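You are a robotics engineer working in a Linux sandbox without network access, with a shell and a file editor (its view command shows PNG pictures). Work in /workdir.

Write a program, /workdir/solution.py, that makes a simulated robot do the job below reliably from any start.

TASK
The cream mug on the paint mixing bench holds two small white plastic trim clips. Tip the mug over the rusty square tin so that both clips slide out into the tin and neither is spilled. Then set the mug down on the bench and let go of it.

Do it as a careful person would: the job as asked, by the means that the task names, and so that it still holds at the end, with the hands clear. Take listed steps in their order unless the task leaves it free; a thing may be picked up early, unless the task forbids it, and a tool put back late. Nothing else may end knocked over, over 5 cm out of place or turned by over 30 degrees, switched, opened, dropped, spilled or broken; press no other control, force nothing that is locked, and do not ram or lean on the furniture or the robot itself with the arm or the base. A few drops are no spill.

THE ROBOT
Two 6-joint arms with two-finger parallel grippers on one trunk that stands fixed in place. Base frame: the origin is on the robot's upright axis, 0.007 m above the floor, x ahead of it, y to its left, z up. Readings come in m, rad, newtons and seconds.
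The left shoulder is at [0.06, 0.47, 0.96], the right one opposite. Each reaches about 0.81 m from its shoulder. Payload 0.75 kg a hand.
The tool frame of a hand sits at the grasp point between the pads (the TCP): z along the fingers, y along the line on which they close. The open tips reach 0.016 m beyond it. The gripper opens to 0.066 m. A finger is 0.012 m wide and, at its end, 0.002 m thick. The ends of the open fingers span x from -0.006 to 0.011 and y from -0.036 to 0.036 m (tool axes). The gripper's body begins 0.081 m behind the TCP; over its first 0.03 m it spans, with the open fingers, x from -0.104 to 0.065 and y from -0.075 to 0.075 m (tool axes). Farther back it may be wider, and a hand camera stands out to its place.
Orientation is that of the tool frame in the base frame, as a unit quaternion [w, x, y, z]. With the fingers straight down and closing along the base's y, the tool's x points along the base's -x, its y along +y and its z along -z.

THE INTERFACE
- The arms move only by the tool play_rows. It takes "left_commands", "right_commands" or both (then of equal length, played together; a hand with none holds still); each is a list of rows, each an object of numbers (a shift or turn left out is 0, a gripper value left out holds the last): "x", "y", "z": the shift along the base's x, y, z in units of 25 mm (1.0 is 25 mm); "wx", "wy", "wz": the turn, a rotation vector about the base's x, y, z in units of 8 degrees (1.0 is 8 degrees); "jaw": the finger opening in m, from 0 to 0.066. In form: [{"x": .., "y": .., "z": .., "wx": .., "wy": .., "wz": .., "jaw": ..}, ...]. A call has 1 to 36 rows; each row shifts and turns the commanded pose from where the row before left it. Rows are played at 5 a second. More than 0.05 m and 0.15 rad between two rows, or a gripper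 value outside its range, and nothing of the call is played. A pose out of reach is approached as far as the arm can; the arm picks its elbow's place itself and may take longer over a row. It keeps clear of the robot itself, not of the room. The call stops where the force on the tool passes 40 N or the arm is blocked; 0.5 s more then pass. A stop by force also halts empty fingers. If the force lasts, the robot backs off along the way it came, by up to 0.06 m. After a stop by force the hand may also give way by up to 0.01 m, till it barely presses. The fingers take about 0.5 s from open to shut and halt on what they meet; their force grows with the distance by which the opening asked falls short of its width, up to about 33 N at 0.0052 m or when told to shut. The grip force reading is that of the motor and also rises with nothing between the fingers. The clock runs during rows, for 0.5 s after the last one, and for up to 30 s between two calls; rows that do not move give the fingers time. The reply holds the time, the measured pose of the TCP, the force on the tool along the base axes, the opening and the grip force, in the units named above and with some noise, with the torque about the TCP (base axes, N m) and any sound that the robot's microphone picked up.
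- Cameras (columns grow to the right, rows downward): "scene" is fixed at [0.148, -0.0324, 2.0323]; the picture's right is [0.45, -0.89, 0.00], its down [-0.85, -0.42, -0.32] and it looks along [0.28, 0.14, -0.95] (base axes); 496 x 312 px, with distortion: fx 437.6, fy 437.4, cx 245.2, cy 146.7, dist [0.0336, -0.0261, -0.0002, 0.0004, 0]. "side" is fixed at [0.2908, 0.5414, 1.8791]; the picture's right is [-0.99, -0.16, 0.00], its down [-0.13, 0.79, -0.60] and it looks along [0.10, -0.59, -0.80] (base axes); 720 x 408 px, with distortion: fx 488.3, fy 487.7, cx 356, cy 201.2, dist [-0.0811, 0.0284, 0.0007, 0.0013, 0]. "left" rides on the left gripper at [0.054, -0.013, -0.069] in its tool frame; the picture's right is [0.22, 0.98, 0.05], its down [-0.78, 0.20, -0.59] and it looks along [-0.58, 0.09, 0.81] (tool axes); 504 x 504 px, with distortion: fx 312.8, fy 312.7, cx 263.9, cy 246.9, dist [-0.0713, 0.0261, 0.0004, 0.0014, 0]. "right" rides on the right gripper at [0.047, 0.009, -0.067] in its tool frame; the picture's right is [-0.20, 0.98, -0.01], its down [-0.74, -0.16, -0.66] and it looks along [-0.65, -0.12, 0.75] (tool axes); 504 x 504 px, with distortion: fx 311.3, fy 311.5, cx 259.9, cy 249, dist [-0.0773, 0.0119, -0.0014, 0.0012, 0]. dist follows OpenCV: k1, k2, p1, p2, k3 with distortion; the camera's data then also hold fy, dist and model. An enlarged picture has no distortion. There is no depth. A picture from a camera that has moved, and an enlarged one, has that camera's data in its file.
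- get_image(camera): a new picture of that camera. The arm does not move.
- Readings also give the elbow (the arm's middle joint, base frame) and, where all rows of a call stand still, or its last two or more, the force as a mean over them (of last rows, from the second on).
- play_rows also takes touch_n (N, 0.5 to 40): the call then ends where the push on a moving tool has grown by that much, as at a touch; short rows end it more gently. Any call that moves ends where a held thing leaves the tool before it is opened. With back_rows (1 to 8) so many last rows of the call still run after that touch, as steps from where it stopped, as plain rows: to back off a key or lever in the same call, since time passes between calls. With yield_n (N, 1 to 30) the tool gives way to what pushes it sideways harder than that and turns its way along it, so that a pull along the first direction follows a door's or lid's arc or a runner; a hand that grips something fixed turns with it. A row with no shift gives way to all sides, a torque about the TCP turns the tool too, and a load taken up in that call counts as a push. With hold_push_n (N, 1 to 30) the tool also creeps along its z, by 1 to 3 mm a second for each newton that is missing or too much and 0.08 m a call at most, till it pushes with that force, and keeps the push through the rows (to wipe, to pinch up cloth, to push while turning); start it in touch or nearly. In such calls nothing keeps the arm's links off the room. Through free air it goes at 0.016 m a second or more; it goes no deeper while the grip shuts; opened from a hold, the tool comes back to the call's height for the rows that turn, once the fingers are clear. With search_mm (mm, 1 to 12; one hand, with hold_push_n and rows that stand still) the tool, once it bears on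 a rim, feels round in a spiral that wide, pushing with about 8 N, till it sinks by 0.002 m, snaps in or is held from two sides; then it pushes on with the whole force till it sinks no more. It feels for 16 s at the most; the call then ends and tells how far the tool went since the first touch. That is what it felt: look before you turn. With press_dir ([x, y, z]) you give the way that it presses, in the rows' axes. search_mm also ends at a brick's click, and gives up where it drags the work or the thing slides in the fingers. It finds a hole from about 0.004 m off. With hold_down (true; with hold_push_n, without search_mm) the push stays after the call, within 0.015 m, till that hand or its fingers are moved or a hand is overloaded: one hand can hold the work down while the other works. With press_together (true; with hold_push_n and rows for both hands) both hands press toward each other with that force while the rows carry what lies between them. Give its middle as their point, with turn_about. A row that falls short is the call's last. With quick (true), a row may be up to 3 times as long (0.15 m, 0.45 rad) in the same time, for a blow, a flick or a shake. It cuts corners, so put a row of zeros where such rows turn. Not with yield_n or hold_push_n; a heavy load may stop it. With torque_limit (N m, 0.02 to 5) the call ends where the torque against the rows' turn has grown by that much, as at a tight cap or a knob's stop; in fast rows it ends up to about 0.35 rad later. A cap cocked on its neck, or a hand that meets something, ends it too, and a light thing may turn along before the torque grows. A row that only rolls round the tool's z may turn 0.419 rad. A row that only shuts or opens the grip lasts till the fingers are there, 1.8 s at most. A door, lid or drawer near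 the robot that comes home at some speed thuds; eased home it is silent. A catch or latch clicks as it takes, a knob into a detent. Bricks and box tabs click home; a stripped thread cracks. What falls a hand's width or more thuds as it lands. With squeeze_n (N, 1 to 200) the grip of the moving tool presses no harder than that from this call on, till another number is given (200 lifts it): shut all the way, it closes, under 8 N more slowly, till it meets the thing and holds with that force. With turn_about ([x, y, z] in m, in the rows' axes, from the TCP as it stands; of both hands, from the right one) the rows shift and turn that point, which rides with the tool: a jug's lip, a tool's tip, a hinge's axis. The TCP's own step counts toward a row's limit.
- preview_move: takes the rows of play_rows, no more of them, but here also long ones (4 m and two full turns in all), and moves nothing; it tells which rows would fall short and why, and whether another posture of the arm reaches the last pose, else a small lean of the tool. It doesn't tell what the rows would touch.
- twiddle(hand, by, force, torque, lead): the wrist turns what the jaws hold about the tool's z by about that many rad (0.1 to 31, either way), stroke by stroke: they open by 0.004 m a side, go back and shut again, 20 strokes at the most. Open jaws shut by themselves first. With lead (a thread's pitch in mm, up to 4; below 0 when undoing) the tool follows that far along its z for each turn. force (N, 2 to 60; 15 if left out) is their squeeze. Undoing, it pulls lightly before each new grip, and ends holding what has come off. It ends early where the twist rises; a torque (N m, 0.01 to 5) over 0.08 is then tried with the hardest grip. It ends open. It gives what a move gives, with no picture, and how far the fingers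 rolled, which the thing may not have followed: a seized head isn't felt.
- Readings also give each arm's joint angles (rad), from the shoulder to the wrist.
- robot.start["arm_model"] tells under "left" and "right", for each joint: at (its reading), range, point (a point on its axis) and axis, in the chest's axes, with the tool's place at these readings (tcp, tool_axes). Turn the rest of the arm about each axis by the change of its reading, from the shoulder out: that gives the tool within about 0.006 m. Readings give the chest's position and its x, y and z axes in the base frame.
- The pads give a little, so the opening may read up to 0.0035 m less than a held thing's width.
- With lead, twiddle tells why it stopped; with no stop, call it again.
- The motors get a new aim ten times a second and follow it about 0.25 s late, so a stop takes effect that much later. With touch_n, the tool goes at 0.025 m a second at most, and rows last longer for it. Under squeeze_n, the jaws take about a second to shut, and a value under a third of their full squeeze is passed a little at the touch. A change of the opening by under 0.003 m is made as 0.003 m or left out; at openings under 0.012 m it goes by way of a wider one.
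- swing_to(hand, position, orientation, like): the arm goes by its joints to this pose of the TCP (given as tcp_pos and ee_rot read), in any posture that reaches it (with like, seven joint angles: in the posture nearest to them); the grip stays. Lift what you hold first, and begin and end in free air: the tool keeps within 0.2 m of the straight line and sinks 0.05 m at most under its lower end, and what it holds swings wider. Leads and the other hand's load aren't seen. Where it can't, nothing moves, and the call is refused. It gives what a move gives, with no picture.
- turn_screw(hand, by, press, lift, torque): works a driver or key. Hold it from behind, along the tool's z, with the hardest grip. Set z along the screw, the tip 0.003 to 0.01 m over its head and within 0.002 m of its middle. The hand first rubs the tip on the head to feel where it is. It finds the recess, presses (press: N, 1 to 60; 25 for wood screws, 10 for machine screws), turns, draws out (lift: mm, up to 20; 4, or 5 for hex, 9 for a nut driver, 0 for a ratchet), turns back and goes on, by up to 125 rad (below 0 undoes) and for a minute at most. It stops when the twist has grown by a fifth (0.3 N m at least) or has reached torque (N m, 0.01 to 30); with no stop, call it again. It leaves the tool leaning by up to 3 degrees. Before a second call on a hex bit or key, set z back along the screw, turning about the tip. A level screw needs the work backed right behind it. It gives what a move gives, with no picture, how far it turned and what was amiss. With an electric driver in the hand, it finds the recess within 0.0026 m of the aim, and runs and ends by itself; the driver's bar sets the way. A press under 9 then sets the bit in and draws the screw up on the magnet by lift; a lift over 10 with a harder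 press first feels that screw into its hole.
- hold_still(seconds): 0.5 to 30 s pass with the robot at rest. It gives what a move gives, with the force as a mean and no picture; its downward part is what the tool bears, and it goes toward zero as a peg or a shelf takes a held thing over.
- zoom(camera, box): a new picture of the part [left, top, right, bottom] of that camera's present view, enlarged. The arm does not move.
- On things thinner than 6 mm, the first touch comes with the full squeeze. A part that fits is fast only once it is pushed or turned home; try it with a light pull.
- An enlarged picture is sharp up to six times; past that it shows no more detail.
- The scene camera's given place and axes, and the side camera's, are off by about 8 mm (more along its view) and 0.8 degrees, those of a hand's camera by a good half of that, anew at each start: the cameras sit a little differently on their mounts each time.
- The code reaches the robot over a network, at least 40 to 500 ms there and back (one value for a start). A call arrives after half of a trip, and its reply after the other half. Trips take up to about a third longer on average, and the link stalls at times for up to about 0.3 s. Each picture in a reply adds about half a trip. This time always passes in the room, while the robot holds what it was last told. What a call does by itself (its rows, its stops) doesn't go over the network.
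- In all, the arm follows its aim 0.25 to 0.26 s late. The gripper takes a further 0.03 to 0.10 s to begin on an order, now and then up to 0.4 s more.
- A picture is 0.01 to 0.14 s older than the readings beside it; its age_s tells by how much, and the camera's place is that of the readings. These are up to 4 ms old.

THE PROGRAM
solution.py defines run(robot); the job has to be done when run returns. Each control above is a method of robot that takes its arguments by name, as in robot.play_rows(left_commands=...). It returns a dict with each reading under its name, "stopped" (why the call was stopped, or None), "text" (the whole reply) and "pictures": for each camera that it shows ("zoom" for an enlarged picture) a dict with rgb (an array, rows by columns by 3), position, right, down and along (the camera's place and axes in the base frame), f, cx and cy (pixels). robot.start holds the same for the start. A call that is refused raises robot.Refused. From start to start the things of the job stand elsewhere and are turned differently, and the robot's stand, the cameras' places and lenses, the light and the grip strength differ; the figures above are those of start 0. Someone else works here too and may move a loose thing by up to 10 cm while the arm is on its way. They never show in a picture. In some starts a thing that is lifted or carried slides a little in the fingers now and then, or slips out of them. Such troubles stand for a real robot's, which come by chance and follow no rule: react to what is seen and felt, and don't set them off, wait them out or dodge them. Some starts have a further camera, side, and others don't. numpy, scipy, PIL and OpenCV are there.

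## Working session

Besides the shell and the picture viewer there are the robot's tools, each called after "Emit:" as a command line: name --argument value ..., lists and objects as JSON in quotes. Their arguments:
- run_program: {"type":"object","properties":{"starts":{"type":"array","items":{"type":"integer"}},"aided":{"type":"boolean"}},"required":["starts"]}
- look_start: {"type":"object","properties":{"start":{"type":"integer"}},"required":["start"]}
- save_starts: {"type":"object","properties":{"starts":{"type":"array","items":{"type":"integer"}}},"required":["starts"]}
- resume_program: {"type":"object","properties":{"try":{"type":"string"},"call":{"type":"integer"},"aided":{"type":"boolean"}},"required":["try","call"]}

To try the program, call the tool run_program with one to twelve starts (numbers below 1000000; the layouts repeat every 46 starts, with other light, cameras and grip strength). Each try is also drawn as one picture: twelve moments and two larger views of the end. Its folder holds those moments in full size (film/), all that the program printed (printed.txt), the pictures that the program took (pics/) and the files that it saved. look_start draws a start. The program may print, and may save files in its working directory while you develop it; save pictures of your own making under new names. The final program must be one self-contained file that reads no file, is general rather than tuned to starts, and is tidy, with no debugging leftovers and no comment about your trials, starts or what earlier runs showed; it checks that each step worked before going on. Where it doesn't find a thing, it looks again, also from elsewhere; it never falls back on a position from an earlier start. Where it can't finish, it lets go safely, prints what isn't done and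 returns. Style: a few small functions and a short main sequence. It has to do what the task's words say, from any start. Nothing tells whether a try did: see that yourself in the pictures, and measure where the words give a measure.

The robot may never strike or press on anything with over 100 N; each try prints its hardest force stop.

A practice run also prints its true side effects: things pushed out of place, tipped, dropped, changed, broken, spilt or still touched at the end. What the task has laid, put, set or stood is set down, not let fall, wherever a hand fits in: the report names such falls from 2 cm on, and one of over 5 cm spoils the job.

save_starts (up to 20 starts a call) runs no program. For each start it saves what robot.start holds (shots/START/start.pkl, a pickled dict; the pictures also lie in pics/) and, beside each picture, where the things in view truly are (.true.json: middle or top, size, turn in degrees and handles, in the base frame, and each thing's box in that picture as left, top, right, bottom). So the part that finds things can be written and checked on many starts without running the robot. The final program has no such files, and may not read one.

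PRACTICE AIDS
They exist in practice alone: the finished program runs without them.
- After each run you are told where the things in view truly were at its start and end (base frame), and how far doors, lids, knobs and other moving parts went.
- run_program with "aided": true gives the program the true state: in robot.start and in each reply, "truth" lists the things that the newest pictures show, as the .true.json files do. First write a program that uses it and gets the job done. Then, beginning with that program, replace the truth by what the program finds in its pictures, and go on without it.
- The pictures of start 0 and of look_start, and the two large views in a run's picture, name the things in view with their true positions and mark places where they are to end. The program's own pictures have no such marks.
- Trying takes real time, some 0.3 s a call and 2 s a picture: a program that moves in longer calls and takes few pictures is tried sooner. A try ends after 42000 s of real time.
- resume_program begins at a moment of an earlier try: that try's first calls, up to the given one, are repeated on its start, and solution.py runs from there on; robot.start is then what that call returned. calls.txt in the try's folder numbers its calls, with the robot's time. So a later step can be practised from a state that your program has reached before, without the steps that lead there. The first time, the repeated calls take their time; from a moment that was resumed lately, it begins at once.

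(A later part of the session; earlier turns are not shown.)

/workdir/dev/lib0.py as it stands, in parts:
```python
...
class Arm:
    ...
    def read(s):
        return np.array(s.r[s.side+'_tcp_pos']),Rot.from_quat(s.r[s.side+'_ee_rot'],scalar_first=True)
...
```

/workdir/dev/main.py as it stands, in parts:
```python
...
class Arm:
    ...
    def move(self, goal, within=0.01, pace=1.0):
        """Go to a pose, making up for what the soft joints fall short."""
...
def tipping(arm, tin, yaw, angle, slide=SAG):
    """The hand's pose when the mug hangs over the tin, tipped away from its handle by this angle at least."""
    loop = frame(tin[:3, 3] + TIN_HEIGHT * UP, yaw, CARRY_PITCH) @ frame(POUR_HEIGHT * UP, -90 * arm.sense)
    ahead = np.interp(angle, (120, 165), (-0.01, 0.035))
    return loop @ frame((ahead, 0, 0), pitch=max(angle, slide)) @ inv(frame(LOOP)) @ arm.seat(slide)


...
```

```bash
cd /workdir && sed -n 481,1000p dev/main.py
```

```text
        count = int(max(norm(shift) / 0.025, norm(turn) / 7) / pace) + 1
        values = np.r_[shift / 0.025, turn / 8] / count
        return self.play([dict(zip(("x", "y", "z", "wx", "wy", "wz"), values.tolist()))] * count)

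    def move(self, goal, within=0.01, pace=1.0):
        """Go to a pose, making up for what the soft joints fall short."""
        stops, extra = int(not self.shift(*gap(self.pose, goal), pace)), np.zeros(3)
        for _ in range(10):
            shift, turn = gap(self.pose, goal)
            turn *= norm(turn) > 4
            if norm(shift) < within and not turn.any() or stops > 3 or norm(extra) > 0.06:
                break
            if self.shift(shift, turn, pace / 2):
                extra += shift * (norm(shift) < 0.06)
            else:
                stops, extra = stops + 1, np.zeros(3)
        if not near(self.pose, goal, 2 * within + 0.004, 10):
            raise Trouble(f"the {self.side} hand did not get to its goal")

    def jaw(self, opening):
        steps = np.linspace(self.opening, opening, 6)[1:].clip(0, OPEN)
        self.play([{"jaw": step} for step in steps.tolist()] + [{}] * 3)

    def view(self, picture=None):
        """A picture of the hand camera, new unless given, with the fingers masked."""
        view = View(picture or self.robot.get_image(camera=self.side)["pictures"][self.side])
        view.pose = self.pose @ self.mount
        view.hide_fingers(self.pose, self.opening)
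        return view

    def find_own_fingers(self):
        """Correct the camera's place on the hand by where it sees the open fingers."""
        view, lines = self.view(), finger_outline(self.opening)
        view.free[:] = 1
        fingers = TIN._replace(name="fingers", outline=lambda eye: lines)
        score, hand = fit(view, fingers, [self.pose] * 3, (5, 5, 5, 0, 0, 0))
        if score > 0.45:
            self.mount = inv(hand) @ view.pose

    def sink(self, goal):
        """Go down toward a pose till the bench takes the load; tell whether it did so near that pose."""
        stalls, rest = 0, self.pose[2, 3] - goal[2, 3]
        while stalls < (2 if rest < 0.012 else 4) and rest > -0.018:
            shift, turn = gap(self.pose, goal)
            self.shift(np.r_[shift[:2] / 2, -np.clip(rest / 2, 0.004, 0.012)], turn / 2 * (rest > 0.015), 0.5)
            before, rest = rest, self.pose[2, 3] - goal[2, 3]
            stalls = stalls + 1 if before - rest < 0.0015 else 0
        return rest < 0.016


class Eyes:
    """Finds things with the fixed cameras and, where they fail, with the camera of an idle hand."""

    def __init__(self, robot, arms):
        self.robot, self.arms = robot, arms
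        self.fixed = [name for name in ("scene", "side") if name in robot.start["pictures"]]

    def cameras(self, spot, busy=None):
        """The cameras that may show a spot; an idle hand turns toward it when its turn comes."""
        yield from self.fixed
        for side, arm in self.arms.items():
            if arm is not busy:
                way = spot - arm.home[:3, 3]
                dip = np.degrees(np.arcsin(-unit(way)[2]))
                arm.move(frame(arm.home[:3, 3], heading(way), np.clip(dip + 20, 35, 90)), 0.03)
                yield side

    def view(self, camera, picture=None):
        """A picture of a camera, new unless given."""
        if camera in self.arms:
            return self.arms[camera].view(picture)
        return View(picture or self.robot.get_image(camera=camera)["pictures"][camera])

    def close_up(self, camera, centre, radius):
        """An enlarged view of a ball round centre, or None if that is out of the picture."""
        whole = self.view(camera, self.robot.start["pictures"][camera])
        middle, (rows, columns) = whole.pixels(centre), whole.light.shape
        if not (0 < middle.real < columns and 0 < middle.imag < rows):
            return None
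        half = max(whole.scale(centre) * radius, rows / 12)
        box = np.clip(np.tile([middle.real, middle.imag], 2) + half * np.array([-1, -1, 1, 1]), 0, [columns, rows] * 2)
        return self.view(camera, self.robot.zoom(camera=camera, box=box.astype(int).tolist())["pictures"]["zoom"])

    def recognise(self, camera, whole, thing):
        """The pose of a thing standing on the bench as one camera sees it, or None."""
        slack = (10, 3, 3) if camera in self.arms else (4, 0, 0)
        for spot in likely_places(whole, thing):
            _, rough = fit(whole, thing, [frame(spot, yaw) for yaw in (0, 120, 240)], (18, 18, *slack, 20), rounds=8)
            view = self.close_up(camera, rough[:3, 3] + thing.height / 2 * UP, thing.radius + 0.08)
            pose = view and locate(view, thing, rough, (5, 5, *slack, 10))
            if pose is not None:
                return pose
        return None

    def find(self, things, busy=None):
        """Poses of things on the bench, all from the same camera if one shows them all."""
        known = [None] * len(things)
        for camera in self.cameras(np.array([0.5, 0, SEARCH_LEVEL]), busy):
            whole = self.view(camera)
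            seen = [self.recognise(camera, whole, thing) for thing in things]
            if all(pose is not None for pose in seen):
                return seen
            known = [new if old is None else old for old, new in zip(known, seen)]
        for thing, pose in zip(things, known):
            if pose is None:
                raise Trouble(f"no camera shows the {thing.name} standing on the bench")
        return known

    def cups(self, mug):
        """The places of see-through mixing cups beside the mug."""
        spots = place(mug, np.mgrid[-0.15:0.05:0.003, -0.26:-0.085:0.003, 0:1].reshape(3, -1).T)
        poses = np.array([frame(spot) for spot in spots])
        cups = []
        for view in map(self.view, self.fixed):
            view.hide(place(mug, MUG_HULL * 1.2))
            shape = outline(CUP_SURFACES, in_cup, view.eye_in(poses.mean(0)))
            scores = view.agreement(view.edges(0 * view.light)[0], poses, *shape).mean(1)
            if scores.max() > 0.24:
                cups.append(spots[scores.argmax()])
        return cups

    def litter(self, mug, spots):
        """For each spot, the share of the mug's way there that no fixed camera shows to be bare."""
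        ways = np.linspace(mug[:3, 3], spots, 6, axis=1)[:, :, None] + ring(MUG_RADIUS + 0.015, 0)
        shares = []
        for view in map(self.view, self.fixed):
            view.hide(place(mug, MUG_HULL * 1.2))
            bare = np.maximum(view.bare(), 1 - view.free)
            shares.append(sample(bare, view.pixels(ways.reshape(len(spots), -1, 3))))
        return 1 - np.max(shares, 0).mean(1)

    def sightings(self, arm):
        """Views of the hooked mug, each with how far off things may seem in it and the mug's pose in it."""
        for camera in self.cameras(arm.pose[:3, 3], arm):
            view = self.close_up(camera, arm.pose[:3, 3] - 0.08 * UP, 0.2)
            slack = np.array((25, 15, 25, 2, 2, 8) if camera in self.arms else (17, 17, 3, 0, 0, 6))
            if view:
                score, seen = fit(view, MUG, [arm.pose @ inv(arm.seat(SAG))] * 6, slack + (0, 0, 0, 2.5, 4.5, 0), LOOP)
                if score > 0.28:
                    yield view, slack, seen

    def see_grip(self, arm):
        """Find out how the hooked mug hangs; tell whether a camera showed it."""
        poses = [seen for _, _, seen in islice(self.sightings(arm), len(self.fixed))]
        arm.note_slide(poses)
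        return bool(poses)

    def tin_under_mug(self, arm, tin):
        """The tin's pose as the arm reckons it, from pictures of both it and the hooked mug; None if they disagree."""
        def middle(mug):
            return place(mug, MUG_HULL).mean(0)

        poses, lines, misfit = [], [], np.inf
        for view, slack, seen in self.sightings(arm):
            poses.append(seen)
            view.hide(place(seen, MUG_HULL))
            view.hide(place(seen @ arm.seat(SAG), HAND_HULL))
            guess = scan(view, TIN, frame(middle(seen) - middle(arm.mug)) @ tin)
            under = locate(view, TIN, guess, np.minimum(slack, 3), 0)
            if under is not None:
                line = middle(frame(yaw=heading(under[:3, 0])) @ inv(under) @ seen), unit(gap(view.pose, seen)[0])
                pairs = [(line, other) for other in lines] or [(line,)]
                misfit, offset = min(map(crossing, pairs), key=itemgetter(0))
                if lines and misfit < 0.016:
                    break
                lines.append(line)
        arm.note_slide(poses)
        return frame(middle(arm.mug) - offset, heading(tin[:3, 0])) if misfit < 0.016 else None


# ---------------------------------------------------------------- planning

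def approach(arm, mug, skew):
    """Hand poses that lead over the mug and down to the grip on its handle."""
    bar = mug @ frame(HANDLE_BAR, skew)
    high = [bar @ frame((-0.1, 0, 0.2), pitch=CARRY_PITCH), bar @ frame((-0.1, 0, 0.1), pitch=GRIP_PITCH + 20)]
    low = [bar @ frame(pitch=GRIP_PITCH) @ frame((depth, 0, 0)) for depth in (-0.08, -0.04, -0.022, 0.012)]
    return [arm.ready] + [arm.drawn_in(pose) for pose in high] + low


def lifting(arm, mug, skew):
    """Hand poses that raise the mug to its carrying height, while it settles square to the fingers."""
    bar, yaw = place(mug, np.array(HANDLE_BAR) * [1, 1, 0])[0], heading(mug[:3, 0]) + (skew + 90 * arm.sense) / 2
    return [frame(bar + 0.13 * UP, yaw, CARRY_PITCH), arm.drawn_in(frame(bar + CARRY_HEIGHT * UP, yaw, CARRY_PITCH))]


def tipping(arm, tin, yaw, angle, slide=SAG):
    """The hand's pose when the mug hangs over the tin, tipped away from its handle by this angle at least."""
    loop = frame(tin[:3, 3] + TIN_HEIGHT * UP, yaw, CARRY_PITCH) @ frame(POUR_HEIGHT * UP, -90 * arm.sense)
    ahead = np.interp(angle, (120, 165), (-0.01, 0.035))
    return loop @ frame((ahead, 0, 0), pitch=max(angle, slide)) @ inv(frame(LOOP)) @ arm.seat(slide)


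def landing(arm, spot, slide=SAG):
    """The hand's pose when the hooked mug, leaning with the fingers, touches down on a spot."""
    mug = spot @ frame(roll=-arm.sense * LANDING_PITCH)
    return raised(mug, spot[2, 3] - place(mug, MUG_HULL)[:, 2].min()) @ arm.seat(slide)


class Planner:
    """Chooses arms and ways that keep within reach and clear of the tin and the mixing cups."""

    def __init__(self, arms, tin, cups):
        self.arms, self.tin, self.cups = arms, tin, cups

    def squeeze(self, poses, hull):
        """A toll for how near to the tin and the cups a body comes in these poses."""
        points = place(poses, hull)
        local = place(inv(self.tin), points)
        beside = abs(local[..., :2]).max(-1) - TIN_HALF
        for cup in self.cups:
            beside = np.minimum(beside, norm((points - cup)[..., :2], axis=-1) - CUP_RADIUS)
        return 200 * max(0.03 - np.maximum(beside, local[..., 2] - TIN_HEIGHT).min(), 0) ** 2

    def strain(self, arm, poses):
        """How near an arm gets to its limits and to other things on a way down to the mug."""
        return arm.effort(poses, (18, 98)) + self.squeeze(along(poses), HAND_HULL)

    def pouring(self, arm, start, nods=(12, 98)):
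        """The best heading of the fingers over the tin, coming from a pose: (effort, yaw)."""
        yaws = heading(self.tin[:3, 3] - arm.shoulder) - arm.sense * np.array([-8, 0, 8, 16, 24, 32])
        return min((arm.effort([start] + [tipping(arm, self.tin, yaw, angle) for angle in (0, 80, 160)], nods), yaw)
                   for yaw in yaws)

    def hooking(self, arm, mug, skew):
        """The strain of hooking the mug and pouring."""
        poses = approach(arm, mug, skew) + lifting(arm, mug, skew)
        strain = self.strain(arm, poses) + abs(abs(skew) - 69) / 2000
        return strain if strain > 1 else strain + self.pouring(arm, poses[-1])[0]

    def shifting(self, arm, mug, skew, spot):
        """The strain of pinching the handle and shifting the mug to a spot."""
        poses = approach(arm, mug, skew) + approach(arm, spot, skew)[::-1]
        return self.strain(arm, poses) + abs(skew) / 2000 + self.squeeze(along([mug, spot])[3:], MUG_HULL)

    def best(self, rating, mug, skews, *more):
        """The arm and skew with the least strain: (strain, arm, skew)."""
        grips = [(arm, arm.sense * skew) for arm in self.arms.values() for skew in skews]
        return min(((rating(arm, mug, skew, *more), arm, skew) for arm, skew in grips), key=itemgetter(0))

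    def plan(self, mug, litter):
        """(arm, skew, spot). Where no arm gets at both things well, the mug is first shifted to a better spot."""
        best = (*self.best(self.hooking, mug, HOOK_SKEWS), None)
        if best[0] > 0.07:
            points = place(mug, np.mgrid[-0.15:0.01:0.03, -0.15:0.22:0.03, 0:1].reshape(3, -1).T)
            tolls = 0.03 + 0.1 * norm(points - mug[:3, 3], axis=1) + litter(mug, points)
            for index, turn in product(np.argsort(tolls), (0, -15, 15, -30, 30, 45)):
                if tolls[index] + 0.03 < best[0]:
                    spot = frame(points[index], heading(mug[:3, 0]) + turn)
                    total, arm, skew = self.best(self.shifting, mug, PINCH_SKEWS, spot)
                    total += tolls[index]
                    if total < best[0]:
                        total += self.best(self.hooking, spot, HOOK_SKEWS[1:-1])[0]
                    if total < best[0]:
                        best = total, arm, skew, spot
        if best[0] > 0.3:
            raise Trouble("the mug or the tin is out of reach")
        return best[1:]

    def landing_spot(self, arm, mug, skew):
        """Where and how turned the arm can best stand the mug, near where it stood."""
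        def option(shift, turn):
            spot = frame(mug[:3, 3] + shift * away, heading(mug[:3, 0]) + skew - square + turn)
            way = [arm.pose, *lifting(arm, spot, square)[::-1], landing(arm, spot), *approach(arm, spot, square)[::-1]]
            righting = along([spot, spot @ frame((0, 0.025 * arm.sense, 0))])
            toll = abs(shift) / 2 + abs(turn) / 2000 + self.squeeze(righting, 1.3 * MUG_HULL)
            return toll + min(self.strain(arm, way), 9), spot

        square, away = 90 * arm.sense, unit(gap(self.tin, mug)[0] * [1, 1, 0])
        options = [option(*change) for change in product(np.linspace(-0.04, 0.12, 9), range(-40, 41, 10))]
        return min(options, key=itemgetter(0))[1]


# ---------------------------------------------------------------- the job

class Job:
    """The steps of the job, with what is known of the things so far."""

    def __init__(self, robot):
        self.arms = {side: Arm(robot, side) for side in ("right", "left")}
        self.eyes = Eyes(robot, self.arms)
        self.mug = self.tin = self.cups = self.arm = self.skew = None
        self.bias = np.zeros(3)     # from where the fixed cameras see the mug to where the arm has found it
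        self.emptied = False

    @property
    def planner(self):
        return Planner(self.arms, frame(self.bias) @ self.tin, [cup + self.bias for cup in self.cups])

    def look(self):
        self.mug, self.tin = self.eyes.find([MUG, TIN])
        self.cups, self.bias = self.eyes.cups(self.mug), np.zeros(3)

    def look_at_tin(self):
        seen, = self.eyes.find([TIN], self.arm)
        self.tin = raised(seen, self.tin[2, 3] - seen[2, 3])

    def go(self, stage, within=0.01, pace=1.0):
        self.arm.move(approach(self.arm, self.mug, self.skew)[stage], within, pace)

    def close_in(self):
        """Bring the fingertips before the handle, looking again after each step. Its turn shows only from above."""
        arm = self.arm
        for stage, within, slack, turn in (ABOVE, 0.01, 20, 2), (BEFORE, 0.005, 14, 0):
            for _ in range(2):
                self.go(stage, within, 0.7)
                arm.find_own_fingers()
                expected = self.mug
                seen = locate(arm.view(), MUG, expected, (slack, slack, 0.7 * slack, 2.5, 2.5, turn), turn)
                if seen is None or not near(expected, seen, 0.003 * slack, 20):
                    raise Trouble("the mug is not where it was")
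                self.mug = seen
                if near(expected, seen, 0.015, 8):
                    break
        arm.jaw(AJAR)
        self.go(CLOSE, 0.003, 0.5)
        score, seen = fit(arm.view(), MUG, [self.mug] * 3, (4, 4, 4, 0, 0, 0))
        if score < MUG.least_score:
            raise Trouble("the handle is not before the fingers")
        self.mug = seen

    def take(self):
        """Go down to the handle, unless the tin has been put in the way, and grip it."""
        arm, first, way = self.arm, self.mug, approach(self.arm, self.mug, self.skew)
        self.go(HIGH, 0.02)
        self.go(ABOVE)
        strain = self.planner.strain(arm, way)
        self.look_at_tin()
        if self.planner.strain(arm, way) > strain + 0.15:
            raise Trouble("the tin is in the way")
        self.close_in()
        for stage in ENTERING, AT_HANDLE:
            self.go(stage, 0.002, 0.3)
        self.bias = gap(first, self.mug)[0] * [1, 1, 0]
        self.mug = frame((self.mug @ frame(HANDLE_BAR))[:3, 3], heading(self.mug[:3, 0])) @ inv(frame(HANDLE_BAR))
        arm.jaw(0)
        if not 0.004 < arm.opening < 0.015:
            raise Trouble("the fingers have missed the handle")

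    def shift_mug(self, way):
        """Guide the pinched mug along, just clear of the bench. way: its goal in its own frame."""
        seat, count = inv(self.mug) @ self.arm.pose, 2 + int(norm(way[:3, 3]) / 0.025)
        for self.mug in along([self.mug, self.mug @ way], count):
            self.arm.move(raised(self.mug @ seat, 0.012), 0.006, 0.4)
        self.arm.move(raised(self.mug @ seat, 0.002), 0.012, 0.4)

    def aim(self):
        """Bring the mug over the tin, still upright. Returns the tin's pose for the arm and the fingers' heading."""
        arm, start = self.arm, lifting(self.arm, self.mug, self.skew)[-1]
        for _ in range(3):
            tin, (effort, yaw) = self.planner.tin, self.planner.pouring(arm, start, (7, 110))
            if effort > 0.3:
                raise Trouble("the tin is out of this arm's reach")
            for _ in range(3):
                arm.move(tipping(arm, tin, yaw, 0, arm.slide))
                expected, tin = tin, self.eyes.tin_under_mug(arm, tin)
                if tin is None or not near(expected, tin, 0.05):
                    break
                tin[2, 3] = max(tin[2, 3], self.tin[2, 3] - 0.015)
                if near(expected, tin, 0.02):
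                    return tin, yaw
            arm.move(start)
            self.look_at_tin()
        raise Trouble("no camera shows the tin under the mug")

    def pour(self):
        """Lift the mug and tip it slowly over the tin, again and farther if need be, till both clips have landed."""
        arm = self.arm
        arm.slide, arm.thuds = SAG, 0
        for pose in lifting(arm, self.mug, self.skew):
            arm.move(pose, pace=0.6)
        for steepest in 150, 165, 165:
            tin, yaw = self.aim()
            for angle in 85, 105, 120, 135, steepest:
                arm.move(tipping(arm, tin, yaw, angle, arm.slide), 0.008, 0.7)
            arm.play([{}] * 6)
            self.emptied = arm.thuds >= CLIPS or self.eyes.see_grip(arm) and tilt(arm.mug) > 157
            for angle in 70, 0:
                arm.move(tipping(arm, tin, yaw, angle, arm.slide), 0.015)
            if self.emptied:
                return
        raise Trouble("a clip stays in the mug")

    def land(self):
        """Lower the hooked mug onto the bench; tell whether it has come to rest there."""
        arm = self.arm
        high = lifting(arm, self.mug, self.skew)[-1]
        arm.move(raised(arm.pose, max(high[2, 3] - arm.pose[2, 3], 0)), 0.02)
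        arm.move(high, 0.02)
        with suppress(Trouble):
            self.look_at_tin()
        self.mug, self.skew = self.planner.landing_spot(arm, self.mug, self.skew), 90 * arm.sense
        for pose in lifting(arm, self.mug, self.skew)[::-1]:
            arm.move(pose, pace=0.6)
        self.eyes.see_grip(arm)
        return arm.sink(landing(arm, self.mug, arm.slide))

    def let_go(self):
        """Follow the handle as the mug rights itself, then draw back; tell whether the fingers have come free."""
        arm = self.arm
        arm.slide = None
        arm.jaw(AJAR)
        for pose in along([arm.pose, approach(arm, self.mug, self.skew)[AT_HANDLE]], 5)[1:]:
            arm.shift(*gap(arm.pose, raised(pose, 0.004)), 0.4)
        for stage, opening in (ENTERING, 0.034), (BEFORE, 0.05):
            arm.jaw(opening)
            self.go(stage, 0.006, 0.4)
        arm.jaw(0)
        arm.slide = SAG if arm.opening > 0.002 else None
        return arm.slide is None

    def stage(self):
        return np.argmin([norm(gap(self.arm.pose, pose)[0]) for pose in approach(self.arm, self.mug, self.skew)])

    def set_down(self):
        """Stand the mug on the bench, if the hand has it, and free the fingers."""
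        for _ in range(4):
            try:
                standing = self.arm.slide is None or self.land()
                if standing and (self.stage() < ENTERING or self.let_go()):
                    return
            except Trouble as trouble:
                print("Trouble:", trouble)
        self.arm.sink(raised(self.arm.pose, self.mug[2, 3] + LOOP[2] - self.arm.pose[2, 3]))
        self.let_go()

    def retire(self):
        """Go home the way that the hand came or, failing that, straight up."""
        try:
            for stage in reversed(range(self.stage())):
                self.go(stage, 0.02)
        except Trouble:
            self.arm.shift(gap(self.arm.pose, self.arm.home)[0] * UP)
        self.arm.swing(self.arm.home, 1)
        self.arm.jaw(OPEN)

    def handle_mug(self):
        """Take the mug, pour or only shift it, and whatever happens set it down and let go."""
        self.arm, self.skew, spot = self.planner.plan(self.mug, self.eyes.litter)
        way = None if spot is None else inv(self.mug) @ spot
        self.arm.swing(self.arm.ready, -1)
        try:
            self.take()
            if way is None:
                self.pour()
            else:
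                self.shift_mug(way)
        finally:
            self.set_down()
            self.retire()


def run(robot):
    job = Job(robot)
    for _ in range(ATTEMPTS):
        try:
            job.look()
            if job.emptied:
                print("The mug has been emptied over the tin and stands on the bench.")
                return
            job.handle_mug()
        except (Trouble, robot.Refused) as trouble:
            print("Trouble:", trouble)
            if "no camera shows the mug" in str(trouble):
                break
    print("Not done:", "the mug is not seen standing on the bench." if job.emptied else "the clips are not in the tin.")
```

```bash
cd /workdir && cat dev/dbg.py; grep -n -B6 -A8 STOP runs/025_start16/log.txt | cut -c1-260
```

```text
# ---- practice logging
import pickle as _pk, time as _time, traceback as _tb
np.set_printoptions(precision=1, suppress=True, linewidth=250)
_LOG = open('log.txt', 'w'); _DATA = []; _HELD = []; _LAST = {}
def _say(*a): print(*a, file=_LOG, flush=True)
def _six(T): return ' '.join('%.1f' % v for v in np.r_[T[:3, 3] * 1000, Rotation.from_matrix(T[:3, :3]).as_euler('ZYX', degrees=True)])
def _thing(r, n): return next((t for t in r.get('truth', []) if t['name'] == n), None)
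def _enc(p): p = dict(p); p['rgb'] = cv2.imencode('.png', np.asarray(p['rgb']))[1]; return p
_fit = fit
def fit(view, thing, guesses, spread, *a, **k):
    s, p = _fit(view, thing, guesses, spread, *a, **k)
    who = _tb.extract_stack()[-2].name
    _say('  fit', len(_DATA), who, thing.name, '%.2f' % s, _six(p), '| off', _six(inv(guesses[0]) @ p))
    if who == 'sightings': _say('  SEEN %.2f T%.0f hand %s' % (s, tilt(p), _six(inv(p) @ _LAST['arm'].pose)))
    _DATA.append(dict(who=who, thing=thing.name, pic=_enc(view.picture), pose=view.pose, free=np.packbits(view.free > 0), guesses=guesses, spread=spread, k=k, score=s, found=p))
    return s, p
_play = Arm.play
def _played(self, rows):
    try: return _play(self, rows)
    finally:
        r = self.reply; m = _thing(r, 'mug')
        who = [f.name for f in _tb.extract_stack() if f.name not in ('_played', 'shift', 'move', '_moved', 'go')][-1]
        _say(r['time'], self.side[0], who, len(rows), _six(self.pose), 'w %.1f/%.0f F %.0f e%.3f j%s' % (self.opening * 1000, r[self.side + '_gripper_force'], norm(r[self.side + '_contact_force']), self.effort([self.pose]*2,(12,98)), ','.join('%.0f' % v for v in np.degrees(r[self.side + '_joint angles'][-3:]))),
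             (m['centre'], m['yaw'], m['tilt']) if m else '', 'STOP ' + r['stopped'][:70] if r['stopped'] else '', *[l for l in r['text'].split('\n') if 'sound' in l or 'heard' in l])
        if _EXTRA and any(f.name == 'let_go' for f in _tb.extract_stack()) and self.opening < 0.04 and self.opening > 0.002:
            for c in _LAST['eyes'].fixed: _LAST['eyes'].close_up(c, self.pose[:3, 3], 0.09)
            self.view()
Arm.play = _played
_init = Eyes.__init__
def _made(self, *a): _init(self, *a); _LAST['eyes'] = self; self.fixed = [c for c in self.fixed if c not in _BLIND]
Eyes.__init__ = _made; _BLIND = []
_move = Arm.move
def _moved(self, *a, **k):
    _move(self, *a, **k)
    m, t = _thing(self.reply, 'mug'), _thing(self.reply, 'rusty brush tin') or _LAST.get('tin')
    _LAST['tin'] = t
    if self.slide is not None and m and t and m['tilt'] > 95:
        mug = self.mug; rim = place(mug, ring(MUG_RADIUS, MUG_HEIGHT))
        lip = rim[rim[:, 2].argmin()] + m['centre'] - place(mug, np.array([-0.019, 0, 0.0475]))[0] - t['centre'] - 0.0625 * UP
        u = unit(mug[:3, 2] * [1, 1, 0]); _say('  LIP T%d %.0f,%.0f,%.0f' % (m['tilt'], lip @ u * 1000, lip @ np.cross(UP, u) * 1000, lip[2] * 1000))
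Arm.move = _moved
_sightings = Eyes.sightings
def _sighted(self, arm):
    _LAST['arm'] = arm
    return _sightings(self, arm)
Eyes.sightings = _sighted; _EXTRA = False
_run = run
def run(robot):
    try: _run(robot)
    finally: _pk.dump(_DATA, open('data.pkl', 'wb')); _pk.dump(_HELD, open('held.pkl', 'wb'))
48-63.4 r pour 6 567.2 36.9 1154.2 37.4 -5.9 138.2 w 6.7/21 F 28 e0.038 j39,-17,99 ([0.532, 0.062, 1.13], -56.0, 145) 
49-66.6 r pour 12 529.1 77.1 1161.9 45.0 -3.8 58.3 w 6.4/21 F 10 einf j38,-10,20 ([0.531, 0.053, 1.111], 143.0, 67) 
50-67.7 r pour 2 524.1 76.3 1181.5 41.3 -8.7 57.9 w 6.4/20 F 22 e0.050 j43,-17,14 ([0.529, 0.055, 1.129], 149.0, 66) 
51-69.0 r pour 3 528.4 82.0 1162.2 41.1 -9.1 58.1 w 6.4/21 F 7 e0.049 j38,-19,19 ([0.534, 0.061, 1.109], 150.0, 66) 
52-71.5 r pour 9 525.0 88.1 1140.1 43.6 -5.4 0.4 w 6.4/20 F 4 e0.046 j35,-16,-35 ([0.551, 0.036, 1.122], 134.0, 9) 
53-72.4 r land 1 525.1 88.2 1139.9 43.8 -5.5 0.3 w 6.4/20 F 5 e0.046 j35,-16,-35 ([0.551, 0.036, 1.122], 134.0, 9) 
54:73.7 r land 7 535.2 59.3 1087.0 48.5 -0.8 0.3 w 6.4/21 F 22 e0.012 j-2,-17,2 ([0.564, 0.008, 1.071], 138.0, 9) STOP stopped in row 3 (right hand): the force on the tool passed its limit 
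55-76.8 r land 12 543.6 -62.0 1110.8 66.3 -3.0 2.7 w 6.4/20 F 24 e0.005 j-61,-43,58 ([0.586, -0.103, 1.095], 157.0, 11) 
56-78.1 r land 3 537.2 -72.8 1138.6 66.7 -3.0 2.9 w 6.4/20 F 14 e0.005 j-66,-43,64 ([0.579, -0.113, 1.123], 157.0, 11) 
57-  fit 18 recognise tin 0.39 564.8 59.1 880.0 -107.3 0.0 0.0 | off -15.2 -0.9 -0.0 -107.3 0.0 0.0
58-  fit 19 locate tin 0.40 549.8 58.4 887.5 -105.2 0.0 0.0 | off 5.0 -14.1 7.5 2.0 0.0 0.0
59-81.0 r land 3 556.0 -71.8 1143.8 56.8 -5.2 -0.7 w 6.4/20 F 21 e0.006 j-50,-34,47 ([0.592, -0.119, 1.13], 147.0, 8) 
60-83.5 r land 9 546.7 -73.9 1041.0 56.5 -6.8 -1.1 w 6.4/20 F 5 e0.004 j-34,-48,26 ([0.584, -0.122, 1.026], 147.0, 8) 
61-85.0 r land 4 551.8 -70.0 1008.6 56.5 -6.0 -0.6 w 6.4/21 F 17 e0.004 j-33,-50,24 ([0.589, -0.118, 0.993], 146.0, 8) 
62-  fit 20 sightings mug 0.53 604.8 -126.3 943.5 -31.6 7.4 2.4 | off 16.6 -4.4 5.8 3.1 -2.7 -3.8
```

```bash
cd /workdir && ls runs/025_start16 runs/025_start16/film; grep -n -i -B3 -A3 "stop" runs/025_start16/calls.txt | cut -c1-400; echo; grep -n -B4 -A3 STOP runs/025_start108/log.txt | cut -c1-300; echo; grep -c STOP runs/02[2-5]*/log.txt | grep -v ":0"
```

```text
runs/025_start16:
calls.txt
data.pkl
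film
film.png
held.pkl
log.txt
pics
printed.txt
solution.py

runs/025_start16/film:
00_0s.png
01_3s.png
02_13s.png
03_24s.png
04_43s.png
05_54s.png
06_72s.png
07_78s.png
08_94s.png
09_105s.png
10_126s.png
11_129s.png

50-69.1 r pour 2 525.5 69.0 1183.8 40.6 -8.0 61.5 w 6.3/7 F 20 e0.045 j46,-17,15 ([0.524, 0.051, 1.131], 140.0, 81) 
51-70.2 r pour 2 529.0 73.7 1168.5 40.4 -8.4 61.7 w 6.3/6 F 7 e0.045 j42,-18,20 ([0.527, 0.056, 1.115], 142.0, 81) 
52-72.7 r pour 9 524.1 80.3 1149.0 43.2 -5.2 0.4 w 6.8/8 F 3 e0.041 j38,-15,-37 ([0.549, 0.034, 1.125], 134.0, 24) 
53-73.6 r land 1 524.2 80.3 1148.9 43.2 -5.1 0.3 w 6.8/8 F 3 e0.041 j38,-15,-37 ([0.549, 0.034, 1.125], 134.0, 24) 
54:75.0 r land 7 532.6 49.4 1099.0 49.6 -1.1 1.9 w 5.9/6 F 22 e0.012 j-9,-17,10 ([0.561, 0.004, 1.077], 138.0, 29) STOP stopped in row 4 (right hand): the force on the tool passed its limit 
55-77.9 r land 11 544.6 -69.2 1117.4 68.2 -3.5 2.2 w 5.1/26 F 24 e0.004 j-64,-46,60 ([0.586, -0.105, 1.098], 158.0, 26) 
56-79.2 r land 3 534.7 -75.7 1141.7 68.7 -3.8 2.1 w 5.1/26 F 23 e0.004 j-67,-46,64 ([0.576, -0.111, 1.122], 159.0, 26) 
57-  fit 17 recognise tin 0.44 537.7 58.7 882.2 74.5 0.0 0.0 | off -32.3 -1.3 2.2 74.5 0.0 0.0

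runs/025_start108/log.txt:1
runs/025_start16/log.txt:1
```

```bash
cd /workdir && sed -n 1,50p runs/025_start16/log.txt | cut -c1-200
```

```text
  fit 0 recognise mug 0.51 613.7 -101.2 878.3 -12.3 0.0 0.0 | off 3.7 8.8 -1.7 -12.3 0.0 0.0
  fit 1 locate mug 0.52 614.8 -100.6 880.2 -12.8 0.0 0.0 | off 0.9 0.8 1.9 -0.5 0.0 0.0
  fit 2 locate mug 0.52 614.8 -100.6 880.4 -12.8 0.0 0.0 | off 0.0 0.0 0.3 -0.0 0.0 0.0
  fit 3 recognise tin 0.41 545.0 55.5 882.8 -106.1 0.0 0.0 | off -25.0 -4.5 2.8 -106.1 0.0 0.0
  fit 4 locate tin 0.39 547.3 59.3 891.1 -105.1 0.0 0.0 | off -4.3 1.2 8.3 1.0 0.0 0.0
10.7 r take 5 485.7 -169.8 1140.3 55.9 -5.8 0.5 w 66.1/0 F 13 e0.004 j-49,-45,43 ([0.593, -0.093, 0.934], 166.0, 0) 
12.8 r take 7 491.1 -170.6 1039.9 56.9 41.5 0.7 w 66.1/0 F 15 e0.005 j-141,-38,127 ([0.593, -0.093, 0.934], 166.0, 0) 
  fit 5 recognise tin 0.41 545.4 55.3 884.2 -16.1 0.0 0.0 | off -34.6 -4.7 4.2 -16.1 0.0 0.0
  fit 6 locate tin 0.39 547.4 59.2 891.5 -15.0 0.0 0.0 | off 0.8 4.4 7.3 1.1 0.0 0.0
15.3 r close_in 1 491.2 -168.9 1037.7 56.7 42.3 0.2 w 66.1/0 F 15 e0.005 j-143,-38,128 ([0.593, -0.093, 0.934], 166.0, 0) 
  fit 7 find_own_fingers fingers 0.70 494.9 -167.9 1034.9 56.7 42.3 0.2 | off 4.0 -2.5 -0.1 -0.0 0.0 -0.0
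  fit 8 locate mug 0.65 610.7 -96.6 886.6 -12.6 -4.2 0.3 | off -4.9 2.9 6.1 0.2 -4.2 0.3
  fit 9 locate mug 0.65 610.7 -96.7 886.7 -12.5 -4.2 0.3 | off -0.0 -0.1 0.1 0.1 -0.0 0.0
18.6 r close_in 5 497.9 -140.7 971.2 54.3 20.3 -5.3 w 66.1/0 F 6 e0.007 j-57,-29,38 ([0.593, -0.093, 0.934], 166.0, 0) 
19.7 r close_in 1 495.9 -141.5 966.9 54.5 20.0 -4.8 w 66.1/0 F 6 e0.007 j-55,-30,37 ([0.593, -0.093, 0.934], 166.0, 0) 
  fit 10 find_own_fingers fingers 0.68 495.9 -141.5 966.8 54.5 20.0 -4.8 | off 0.0 0.0 -0.0 -0.0 0.0 -0.0
  fit 11 locate mug 0.62 607.6 -90.5 889.2 -12.5 -4.5 -0.5 | off -4.1 5.4 2.8 0.0 -0.3 -0.8
  fit 12 locate mug 0.62 607.6 -90.5 889.1 -12.5 -4.4 -0.5 | off -0.0 0.0 -0.0 0.0 0.1 0.0
24.0 r jaw 8 494.3 -140.7 966.0 54.8 19.8 -4.8 w 24.1/0 F 4 e0.006 j-55,-31,37 ([0.593, -0.093, 0.934], 166.0, 0) 
25.5 r close_in 4 512.6 -108.6 951.4 54.9 20.9 -4.2 w 24.1/0 F 14 e0.007 j-54,-27,38 ([0.593, -0.093, 0.934], 166.0, 0) 
26.4 r close_in 1 515.1 -104.6 955.1 54.7 21.0 -4.1 w 24.1/0 F 16 e0.008 j-56,-26,40 ([0.593, -0.093, 0.934], 166.0, 0) 
  fit 13 close_in mug 0.60 609.3 -90.4 889.6 -12.5 -4.4 -0.5 | off 1.7 0.5 0.3 0.0 0.0 0.0
28.4 r take 3 525.9 -90.0 951.5 55.0 21.1 -4.8 w 24.1/0 F 16 e0.008 j-58,-25,41 ([0.593, -0.093, 0.934], 166.0, 0) 
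30.1 r take 5 543.5 -64.6 938.2 54.5 20.9 -4.5 w 24.1/0 F 16 e0.009 j-57,-23,42 ([0.593, -0.093, 0.934], 166.0, 0) 
32.9 r jaw 8 544.0 -64.0 937.2 54.6 21.1 -4.4 w 9.2/27 F 16 e0.009 j-57,-23,43 ([0.591, -0.092, 0.935], 165.0, 1) 
35.1 r pour 7 536.2 -71.8 1006.6 66.7 -4.0 1.1 w 6.7/22 F 17 e0.004 j-49,-55,38 ([0.581, -0.111, 0.991], 155.0, 9) 
37.6 r pour 9 546.3 -67.6 1109.7 67.1 -3.7 1.6 w 6.7/22 F 13 e0.004 j-62,-45,57 ([0.591, -0.106, 1.094], 156.0, 10) 
39.3 r pour 5 540.1 -72.0 1139.5 67.3 -3.8 1.6 w 6.7/22 F 13 e0.005 j-65,-44,62 ([0.584, -0.11, 1.125], 156.0, 10) 
41.5 r aim 7 519.4 92.0 1170.3 43.0 -6.4 -3.3 w 6.7/21 F 21 e0.071 j50,-14,-53 ([0.547, 0.041, 1.155], 132.0, 6) 
42.8 r aim 3 524.0 98.4 1148.4 42.8 -6.5 -2.7 w 6.7/21 F 15 e0.073 j44,-16,-47 ([0.552, 0.047, 1.132], 132.0, 7) 
  fit 14 sightings mug 0.50 566.9 37.4 1086.0 -45.7 6.2 3.0 | off 13.0 2.9 4.7 2.8 -2.1 -3.7
  SEEN 0.50 T7 hand -79.9 14.7 53.4 89.2 -3.7 -8.9
  fit 15 locate tin 0.41 554.1 57.4 896.7 -14.3 0.0 0.0 | off 0.2 -0.8 2.3 0.7 0.0 0.0
47.9 l cameras 12 298.8 471.4 1160.3 -58.7 35.2 -0.1 w 66.1/0 F 7 einf j55,102,-93 ([0.552, 0.047, 1.133], 132.0, 7) 
  fit 16 sightings mug 0.50 533.3 45.8 1024.8 -68.5 12.8 -2.8 | off -6.3 -23.6 -57.5 -20.2 2.6 -5.8
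  SEEN 0.50 T13 hand -78.4 5.3 109.3 112.2 -4.4 -15.6
  fit 17 locate tin 0.56 512.7 69.4 826.0 -15.2 4.3 2.6 | off -2.0 1.1 0.6 -0.2 4.3 2.6
53.8 r pour 16 537.8 84.3 1129.9 38.5 -3.0 71.1 w 6.7/21 F 23 e0.056 j58,-17,13 ([0.532, 0.071, 1.076], 139.0, 79) 
55.3 r pour 4 534.7 79.5 1157.2 40.2 -6.7 73.4 w 6.7/21 F 29 e0.054 j47,-17,26 ([0.531, 0.07, 1.103], 164.0, 81) 
57.1 r pour 4 538.3 72.9 1158.9 38.7 -6.3 92.0 w 6.7/21 F 22 e0.052 j51,-17,40 ([0.524, 0.076, 1.108], -79.0, 100) 
  LIP T100 6,-1,29
58.6 r pour 4 541.2 67.4 1161.3 37.7 -6.8 107.9 w 6.7/21 F 29 e0.050 j51,-18,57 ([0.519, 0.08, 1.117], -65.0, 115) 
  LIP T115 -20,-0,32
60.1 r pour 4 553.9 51.6 1160.1 37.6 -6.1 123.4 w 6.7/21 F 28 e0.044 j47,-17,77 ([0.524, 0.072, 1.125], -59.0, 131)  heard: thud, thud
  LIP T131 -31,-0,39
61.5 r pour 3 567.3 36.9 1154.1 37.4 -5.9 138.2 w 6.7/21 F 29 e0.038 j39,-17,99 ([0.532, 0.062, 1.13], -56.0, 145) 
  LIP T145 -37,-8,49
63.4 r pour 6 567.2 36.9 1154.2 37.4 -5.9 138.2 w 6.7/21 F 28 e0.038 j39,-17,99 ([0.532, 0.062, 1.13], -56.0, 145) 
66.6 r pour 12 529.1 77.1 1161.9 45.0 -3.8 58.3 w 6.4/21 F 10 einf j38,-10,20 ([0.531, 0.053, 1.111], 143.0, 67) 
67.7 r pour 2 524.1 76.3 1181.5 41.3 -8.7 57.9 w 6.4/20 F 22 e0.050 j43,-17,14 ([0.529, 0.055, 1.129], 149.0, 66) 
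```

```bash
cd /workdir && python3 - <<'E'
s=open('dev/main.py').read()
s=s.replace("""        arm.move(high, 0.02)
        with suppress""","""        arm.move(high, 0.02, 0.5)
        with suppress""")
s=s.replace("""                arm.move(tipping(arm, tin, yaw, 0, arm.slide))
""","""                arm.move(tipping(arm, tin, yaw, 0, arm.slide), pace=0.7)
""")
s=s.replace("""            arm.move(start)
""","""            arm.move(start, pace=0.5)
""")
s=s.replace("""            if "no camera shows the mug" in str(trouble):
                break
""","")
open('dev/main.py','w').write(s)
E
cat dev/main.py dev/dbg.py > solution.py; diff dev/main.py dev/main_v9.py; cat dev/g.py; python3 -m pyflakes dev/main.py 2>&1 | head; awk 'length>120' dev/main.py | wc -l
```

```text
835c835
<                 arm.move(tipping(arm, tin, yaw, 0, arm.slide), pace=0.7)
---
>                 arm.move(tipping(arm, tin, yaw, 0, arm.slide))
842c842
<             arm.move(start, pace=0.5)
---
>             arm.move(start)
869c869
<         arm.move(high, 0.02, 0.5)
---
>         arm.move(high, 0.02)
943a944,945
>             if "no camera shows the mug" in str(trouble):
>                 break
"""grip history and aim of runs"""
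import sys,glob,re
for r in sorted(sum([glob.glob('runs/'+a+('' if 'start' in a else '*')) for a in sys.argv[1:]],[])):
    L=open(r+'/log.txt').read().split('\n'); o=''; w=''; T='?'; last=''
    for l in L:
        p=l.split()
        if not p: continue
        if p[0]=='LIP': o+=' {%s %s}'%(p[1],p[2]); continue
        if p[0]=='SEEN': o+=' %s[%s %s/%s w%s]'%(who[:3],p[1][1:],p[2],T,w.split('/')[0]); continue
        if p[0]=='fit':
            if p[2]=='locate' and p[3]=='tin' and last: o+=' <%s>'%p[4][1:]
            continue
        try: w=p[11]; who=p[2]
        except Exception: continue
        m=re.search(r', (\d+)\)',l); T=m.group(1) if m else '?'
        if who=='jaw' and float(w.split('/')[1])>5 and float(w.split('/')[0])>1: o+=' %sGRIP%s'%(p[1],w)
        if who!=last and who in('shift_mug','cameras'): o+=' '+who
        if who=='let_go' and m and T!='0': o+=' t'+T
        last=who
        if 'STOP' in l: o+=' STOP(%s:%s)'%(who,'left' if 'left the' in l else 'force' if 'force' in l else 'blocked')
        if 'heard' in l: o+=' %s'%('!'*l.count('thud'))
    print(r[5:],o,'\n    ',open(r+'/printed.txt').read().replace('\n',' / ').replace('The mug has been emptied over the tin and stands on the bench.','OK')[:400])
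python3.13: No module named pyflakes
0
```

Emit:
run_program --starts '[16,62,154]' --aided true

```text
start 16: the program ran to its end; ended at 130 s after 83 calls; force stops 0; side effects: none; picture: runs/026_start16/film.png
truly, at the start (base frame, m): mug middle [0.593, -0.093, 0.934], turned 166.0 degrees; rusty brush tin middle [0.545, 0.06, 0.949], turned 165.0 degrees; trim clip middle [0.597, -0.094, 0.902], turned -104.0 degrees; trim clip middle [0.623, -0.1, 0.902], turned -104.0 degrees; masking tape roll middle [0.406, 0.516, 0.94], turned -77.0 degrees; masking tape roll middle [0.411, 0.345, 0.94], turned -11.0 degrees; spray gun cup middle [0.401, 0.67, 0.944], turned -103.0 degrees; spray gun cup middle [0.541, 0.668, 0.944], turned -104.0 degrees; stirring stick middle [0.523, -0.284, 0.891], turned -62.0 degrees; engine enamel tin middle [0.413, 0.815, 0.936], turned -104.0 degrees
truly, at the end (base frame, m): mug middle [0.614, -0.085, 0.934], turned 154.0 degrees; rusty brush tin middle [0.545, 0.06, 0.949], turned 165.0 degrees; trim clip middle [0.547, 0.046, 0.895], turned -123.0 degrees; trim clip middle [0.5, 0.081, 0.895], turned 25.0 degrees; masking tape roll middle [0.406, 0.516, 0.94], turned -77.0 degrees; masking tape roll middle [0.411, 0.345, 0.94], turned -11.0 degrees; spray gun cup middle [0.401, 0.67, 0.944], turned -103.0 degrees; spray gun cup middle [0.541, 0.668, 0.944], turned -104.0 degrees; stirring stick middle [0.523, -0.284, 0.891], turned -62.0 degrees; engine enamel tin middle [0.413, 0.815, 0.936], turned -104.0 degrees; mixing cup middle [0.664, -0.322, 0.942], turned -115.0 degrees
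truly, parts that move: mixing bench right drawer slides from 0 (shut) to 336 (open) mm: 0 at the start, 0 to 0 on the way, 0 at the end; kitchen scale tare button slides from 0 (shut) to 2 (open) mm: -0 at the start, -0 to -0 on the way, -0 at the end
The mug has been emptied over the tin and stands on the bench.

start 62: the program ran to its end; ended at 148 s after 91 calls; force stops 1, the hardest at 40 N; side effects: brush tin was pushed out of place; picture: runs/026_start62/film.png
truly, at the start (base frame, m): mug middle [0.593, -0.093, 0.934], turned 166.0 degrees; rusty brush tin middle [0.545, 0.06, 0.949], turned 165.0 degrees; trim clip middle [0.597, -0.094, 0.902], turned -104.0 degrees; trim clip middle [0.623, -0.1, 0.902], turned -104.0 degrees; masking tape roll middle [0.406, 0.516, 0.94], turned -77.0 degrees; masking tape roll middle [0.411, 0.345, 0.94], turned -11.0 degrees; spray gun cup middle [0.401, 0.67, 0.944], turned -103.0 degrees; spray gun cup middle [0.541, 0.668, 0.944], turned -104.0 degrees; stirring stick middle [0.523, -0.284, 0.891], turned -62.0 degrees; engine enamel tin middle [0.413, 0.815, 0.936], turned -104.0 degrees
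truly, at the end (base frame, m): mug middle [0.647, -0.159, 0.934], turned 150.0 degrees; rusty brush tin middle [0.571, 0.002, 0.949], turned 156.0 degrees; trim clip middle [0.567, 0.017, 0.895], turned -91.0 degrees; trim clip middle [0.551, 0.066, 0.895], turned 80.0 degrees; masking tape roll middle [0.406, 0.516, 0.94], turned -77.0 degrees; masking tape roll middle [0.411, 0.345, 0.94], turned -11.0 degrees; spray gun cup middle [0.401, 0.67, 0.944], turned -103.0 degrees; spray gun cup middle [0.541, 0.668, 0.944], turned -104.0 degrees; stirring stick middle [0.523, -0.284, 0.891], turned -62.0 degrees; engine enamel tin middle [0.413, 0.815, 0.936], turned -104.0 degrees
truly, parts that move: kitchen scale tare button slides from 0 (shut) to 2 (open) mm: -0 at the start, -0 to -0 on the way, -0 at the end
The mug has been emptied over the tin and stands on the bench.

start 154: the program ran to its end; ended at 125 s after 87 calls; force stops 1, the hardest at 40 N; side effects: none; picture: runs/026_start154/film.png
truly, at the start (base frame, m): mug middle [0.593, -0.093, 0.934], turned 166.0 degrees; rusty brush tin middle [0.545, 0.06, 0.949], turned 165.0 degrees; trim clip middle [0.597, -0.094, 0.902], turned -104.0 degrees; trim clip middle [0.623, -0.1, 0.902], turned -104.0 degrees; masking tape roll middle [0.406, 0.516, 0.94], turned -77.0 degrees; masking tape roll middle [0.411, 0.345, 0.94], turned -11.0 degrees; spray gun cup middle [0.401, 0.67, 0.944], turned -103.0 degrees; spray gun cup middle [0.541, 0.668, 0.944], turned -104.0 degrees; stirring stick middle [0.523, -0.284, 0.891], turned -62.0 degrees; engine enamel tin middle [0.413, 0.815, 0.936], turned -104.0 degrees
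truly, at the end (base frame, m): mug middle [0.611, -0.096, 0.934], turned 146.0 degrees; rusty brush tin middle [0.545, 0.06, 0.949], turned 165.0 degrees; trim clip middle [0.52, 0.088, 0.895], turned -44.0 degrees; trim clip middle [0.521, 0.047, 0.895], turned 118.0 degrees; masking tape roll middle [0.406, 0.516, 0.94], turned -77.0 degrees; masking tape roll middle [0.411, 0.345, 0.94], turned -11.0 degrees; spray gun cup middle [0.401, 0.67, 0.944], turned -103.0 degrees; spray gun cup middle [0.541, 0.668, 0.944], turned -104.0 degrees; stirring stick middle [0.523, -0.284, 0.891], turned -62.0 degrees; engine enamel tin middle [0.413, 0.815, 0.936], turned -104.0 degrees
truly, parts that move: mixing bench right drawer slides from 0 (shut) to 336 (open) mm: 0 at the start, 0 to 0 on the way, 0 at the end; kitchen scale tare button slides from 0 (shut) to 2 (open) mm: -0 at the start, -0 to -0 on the way, -0 at the end
The mug has been emptied over the tin and stands on the bench.
```

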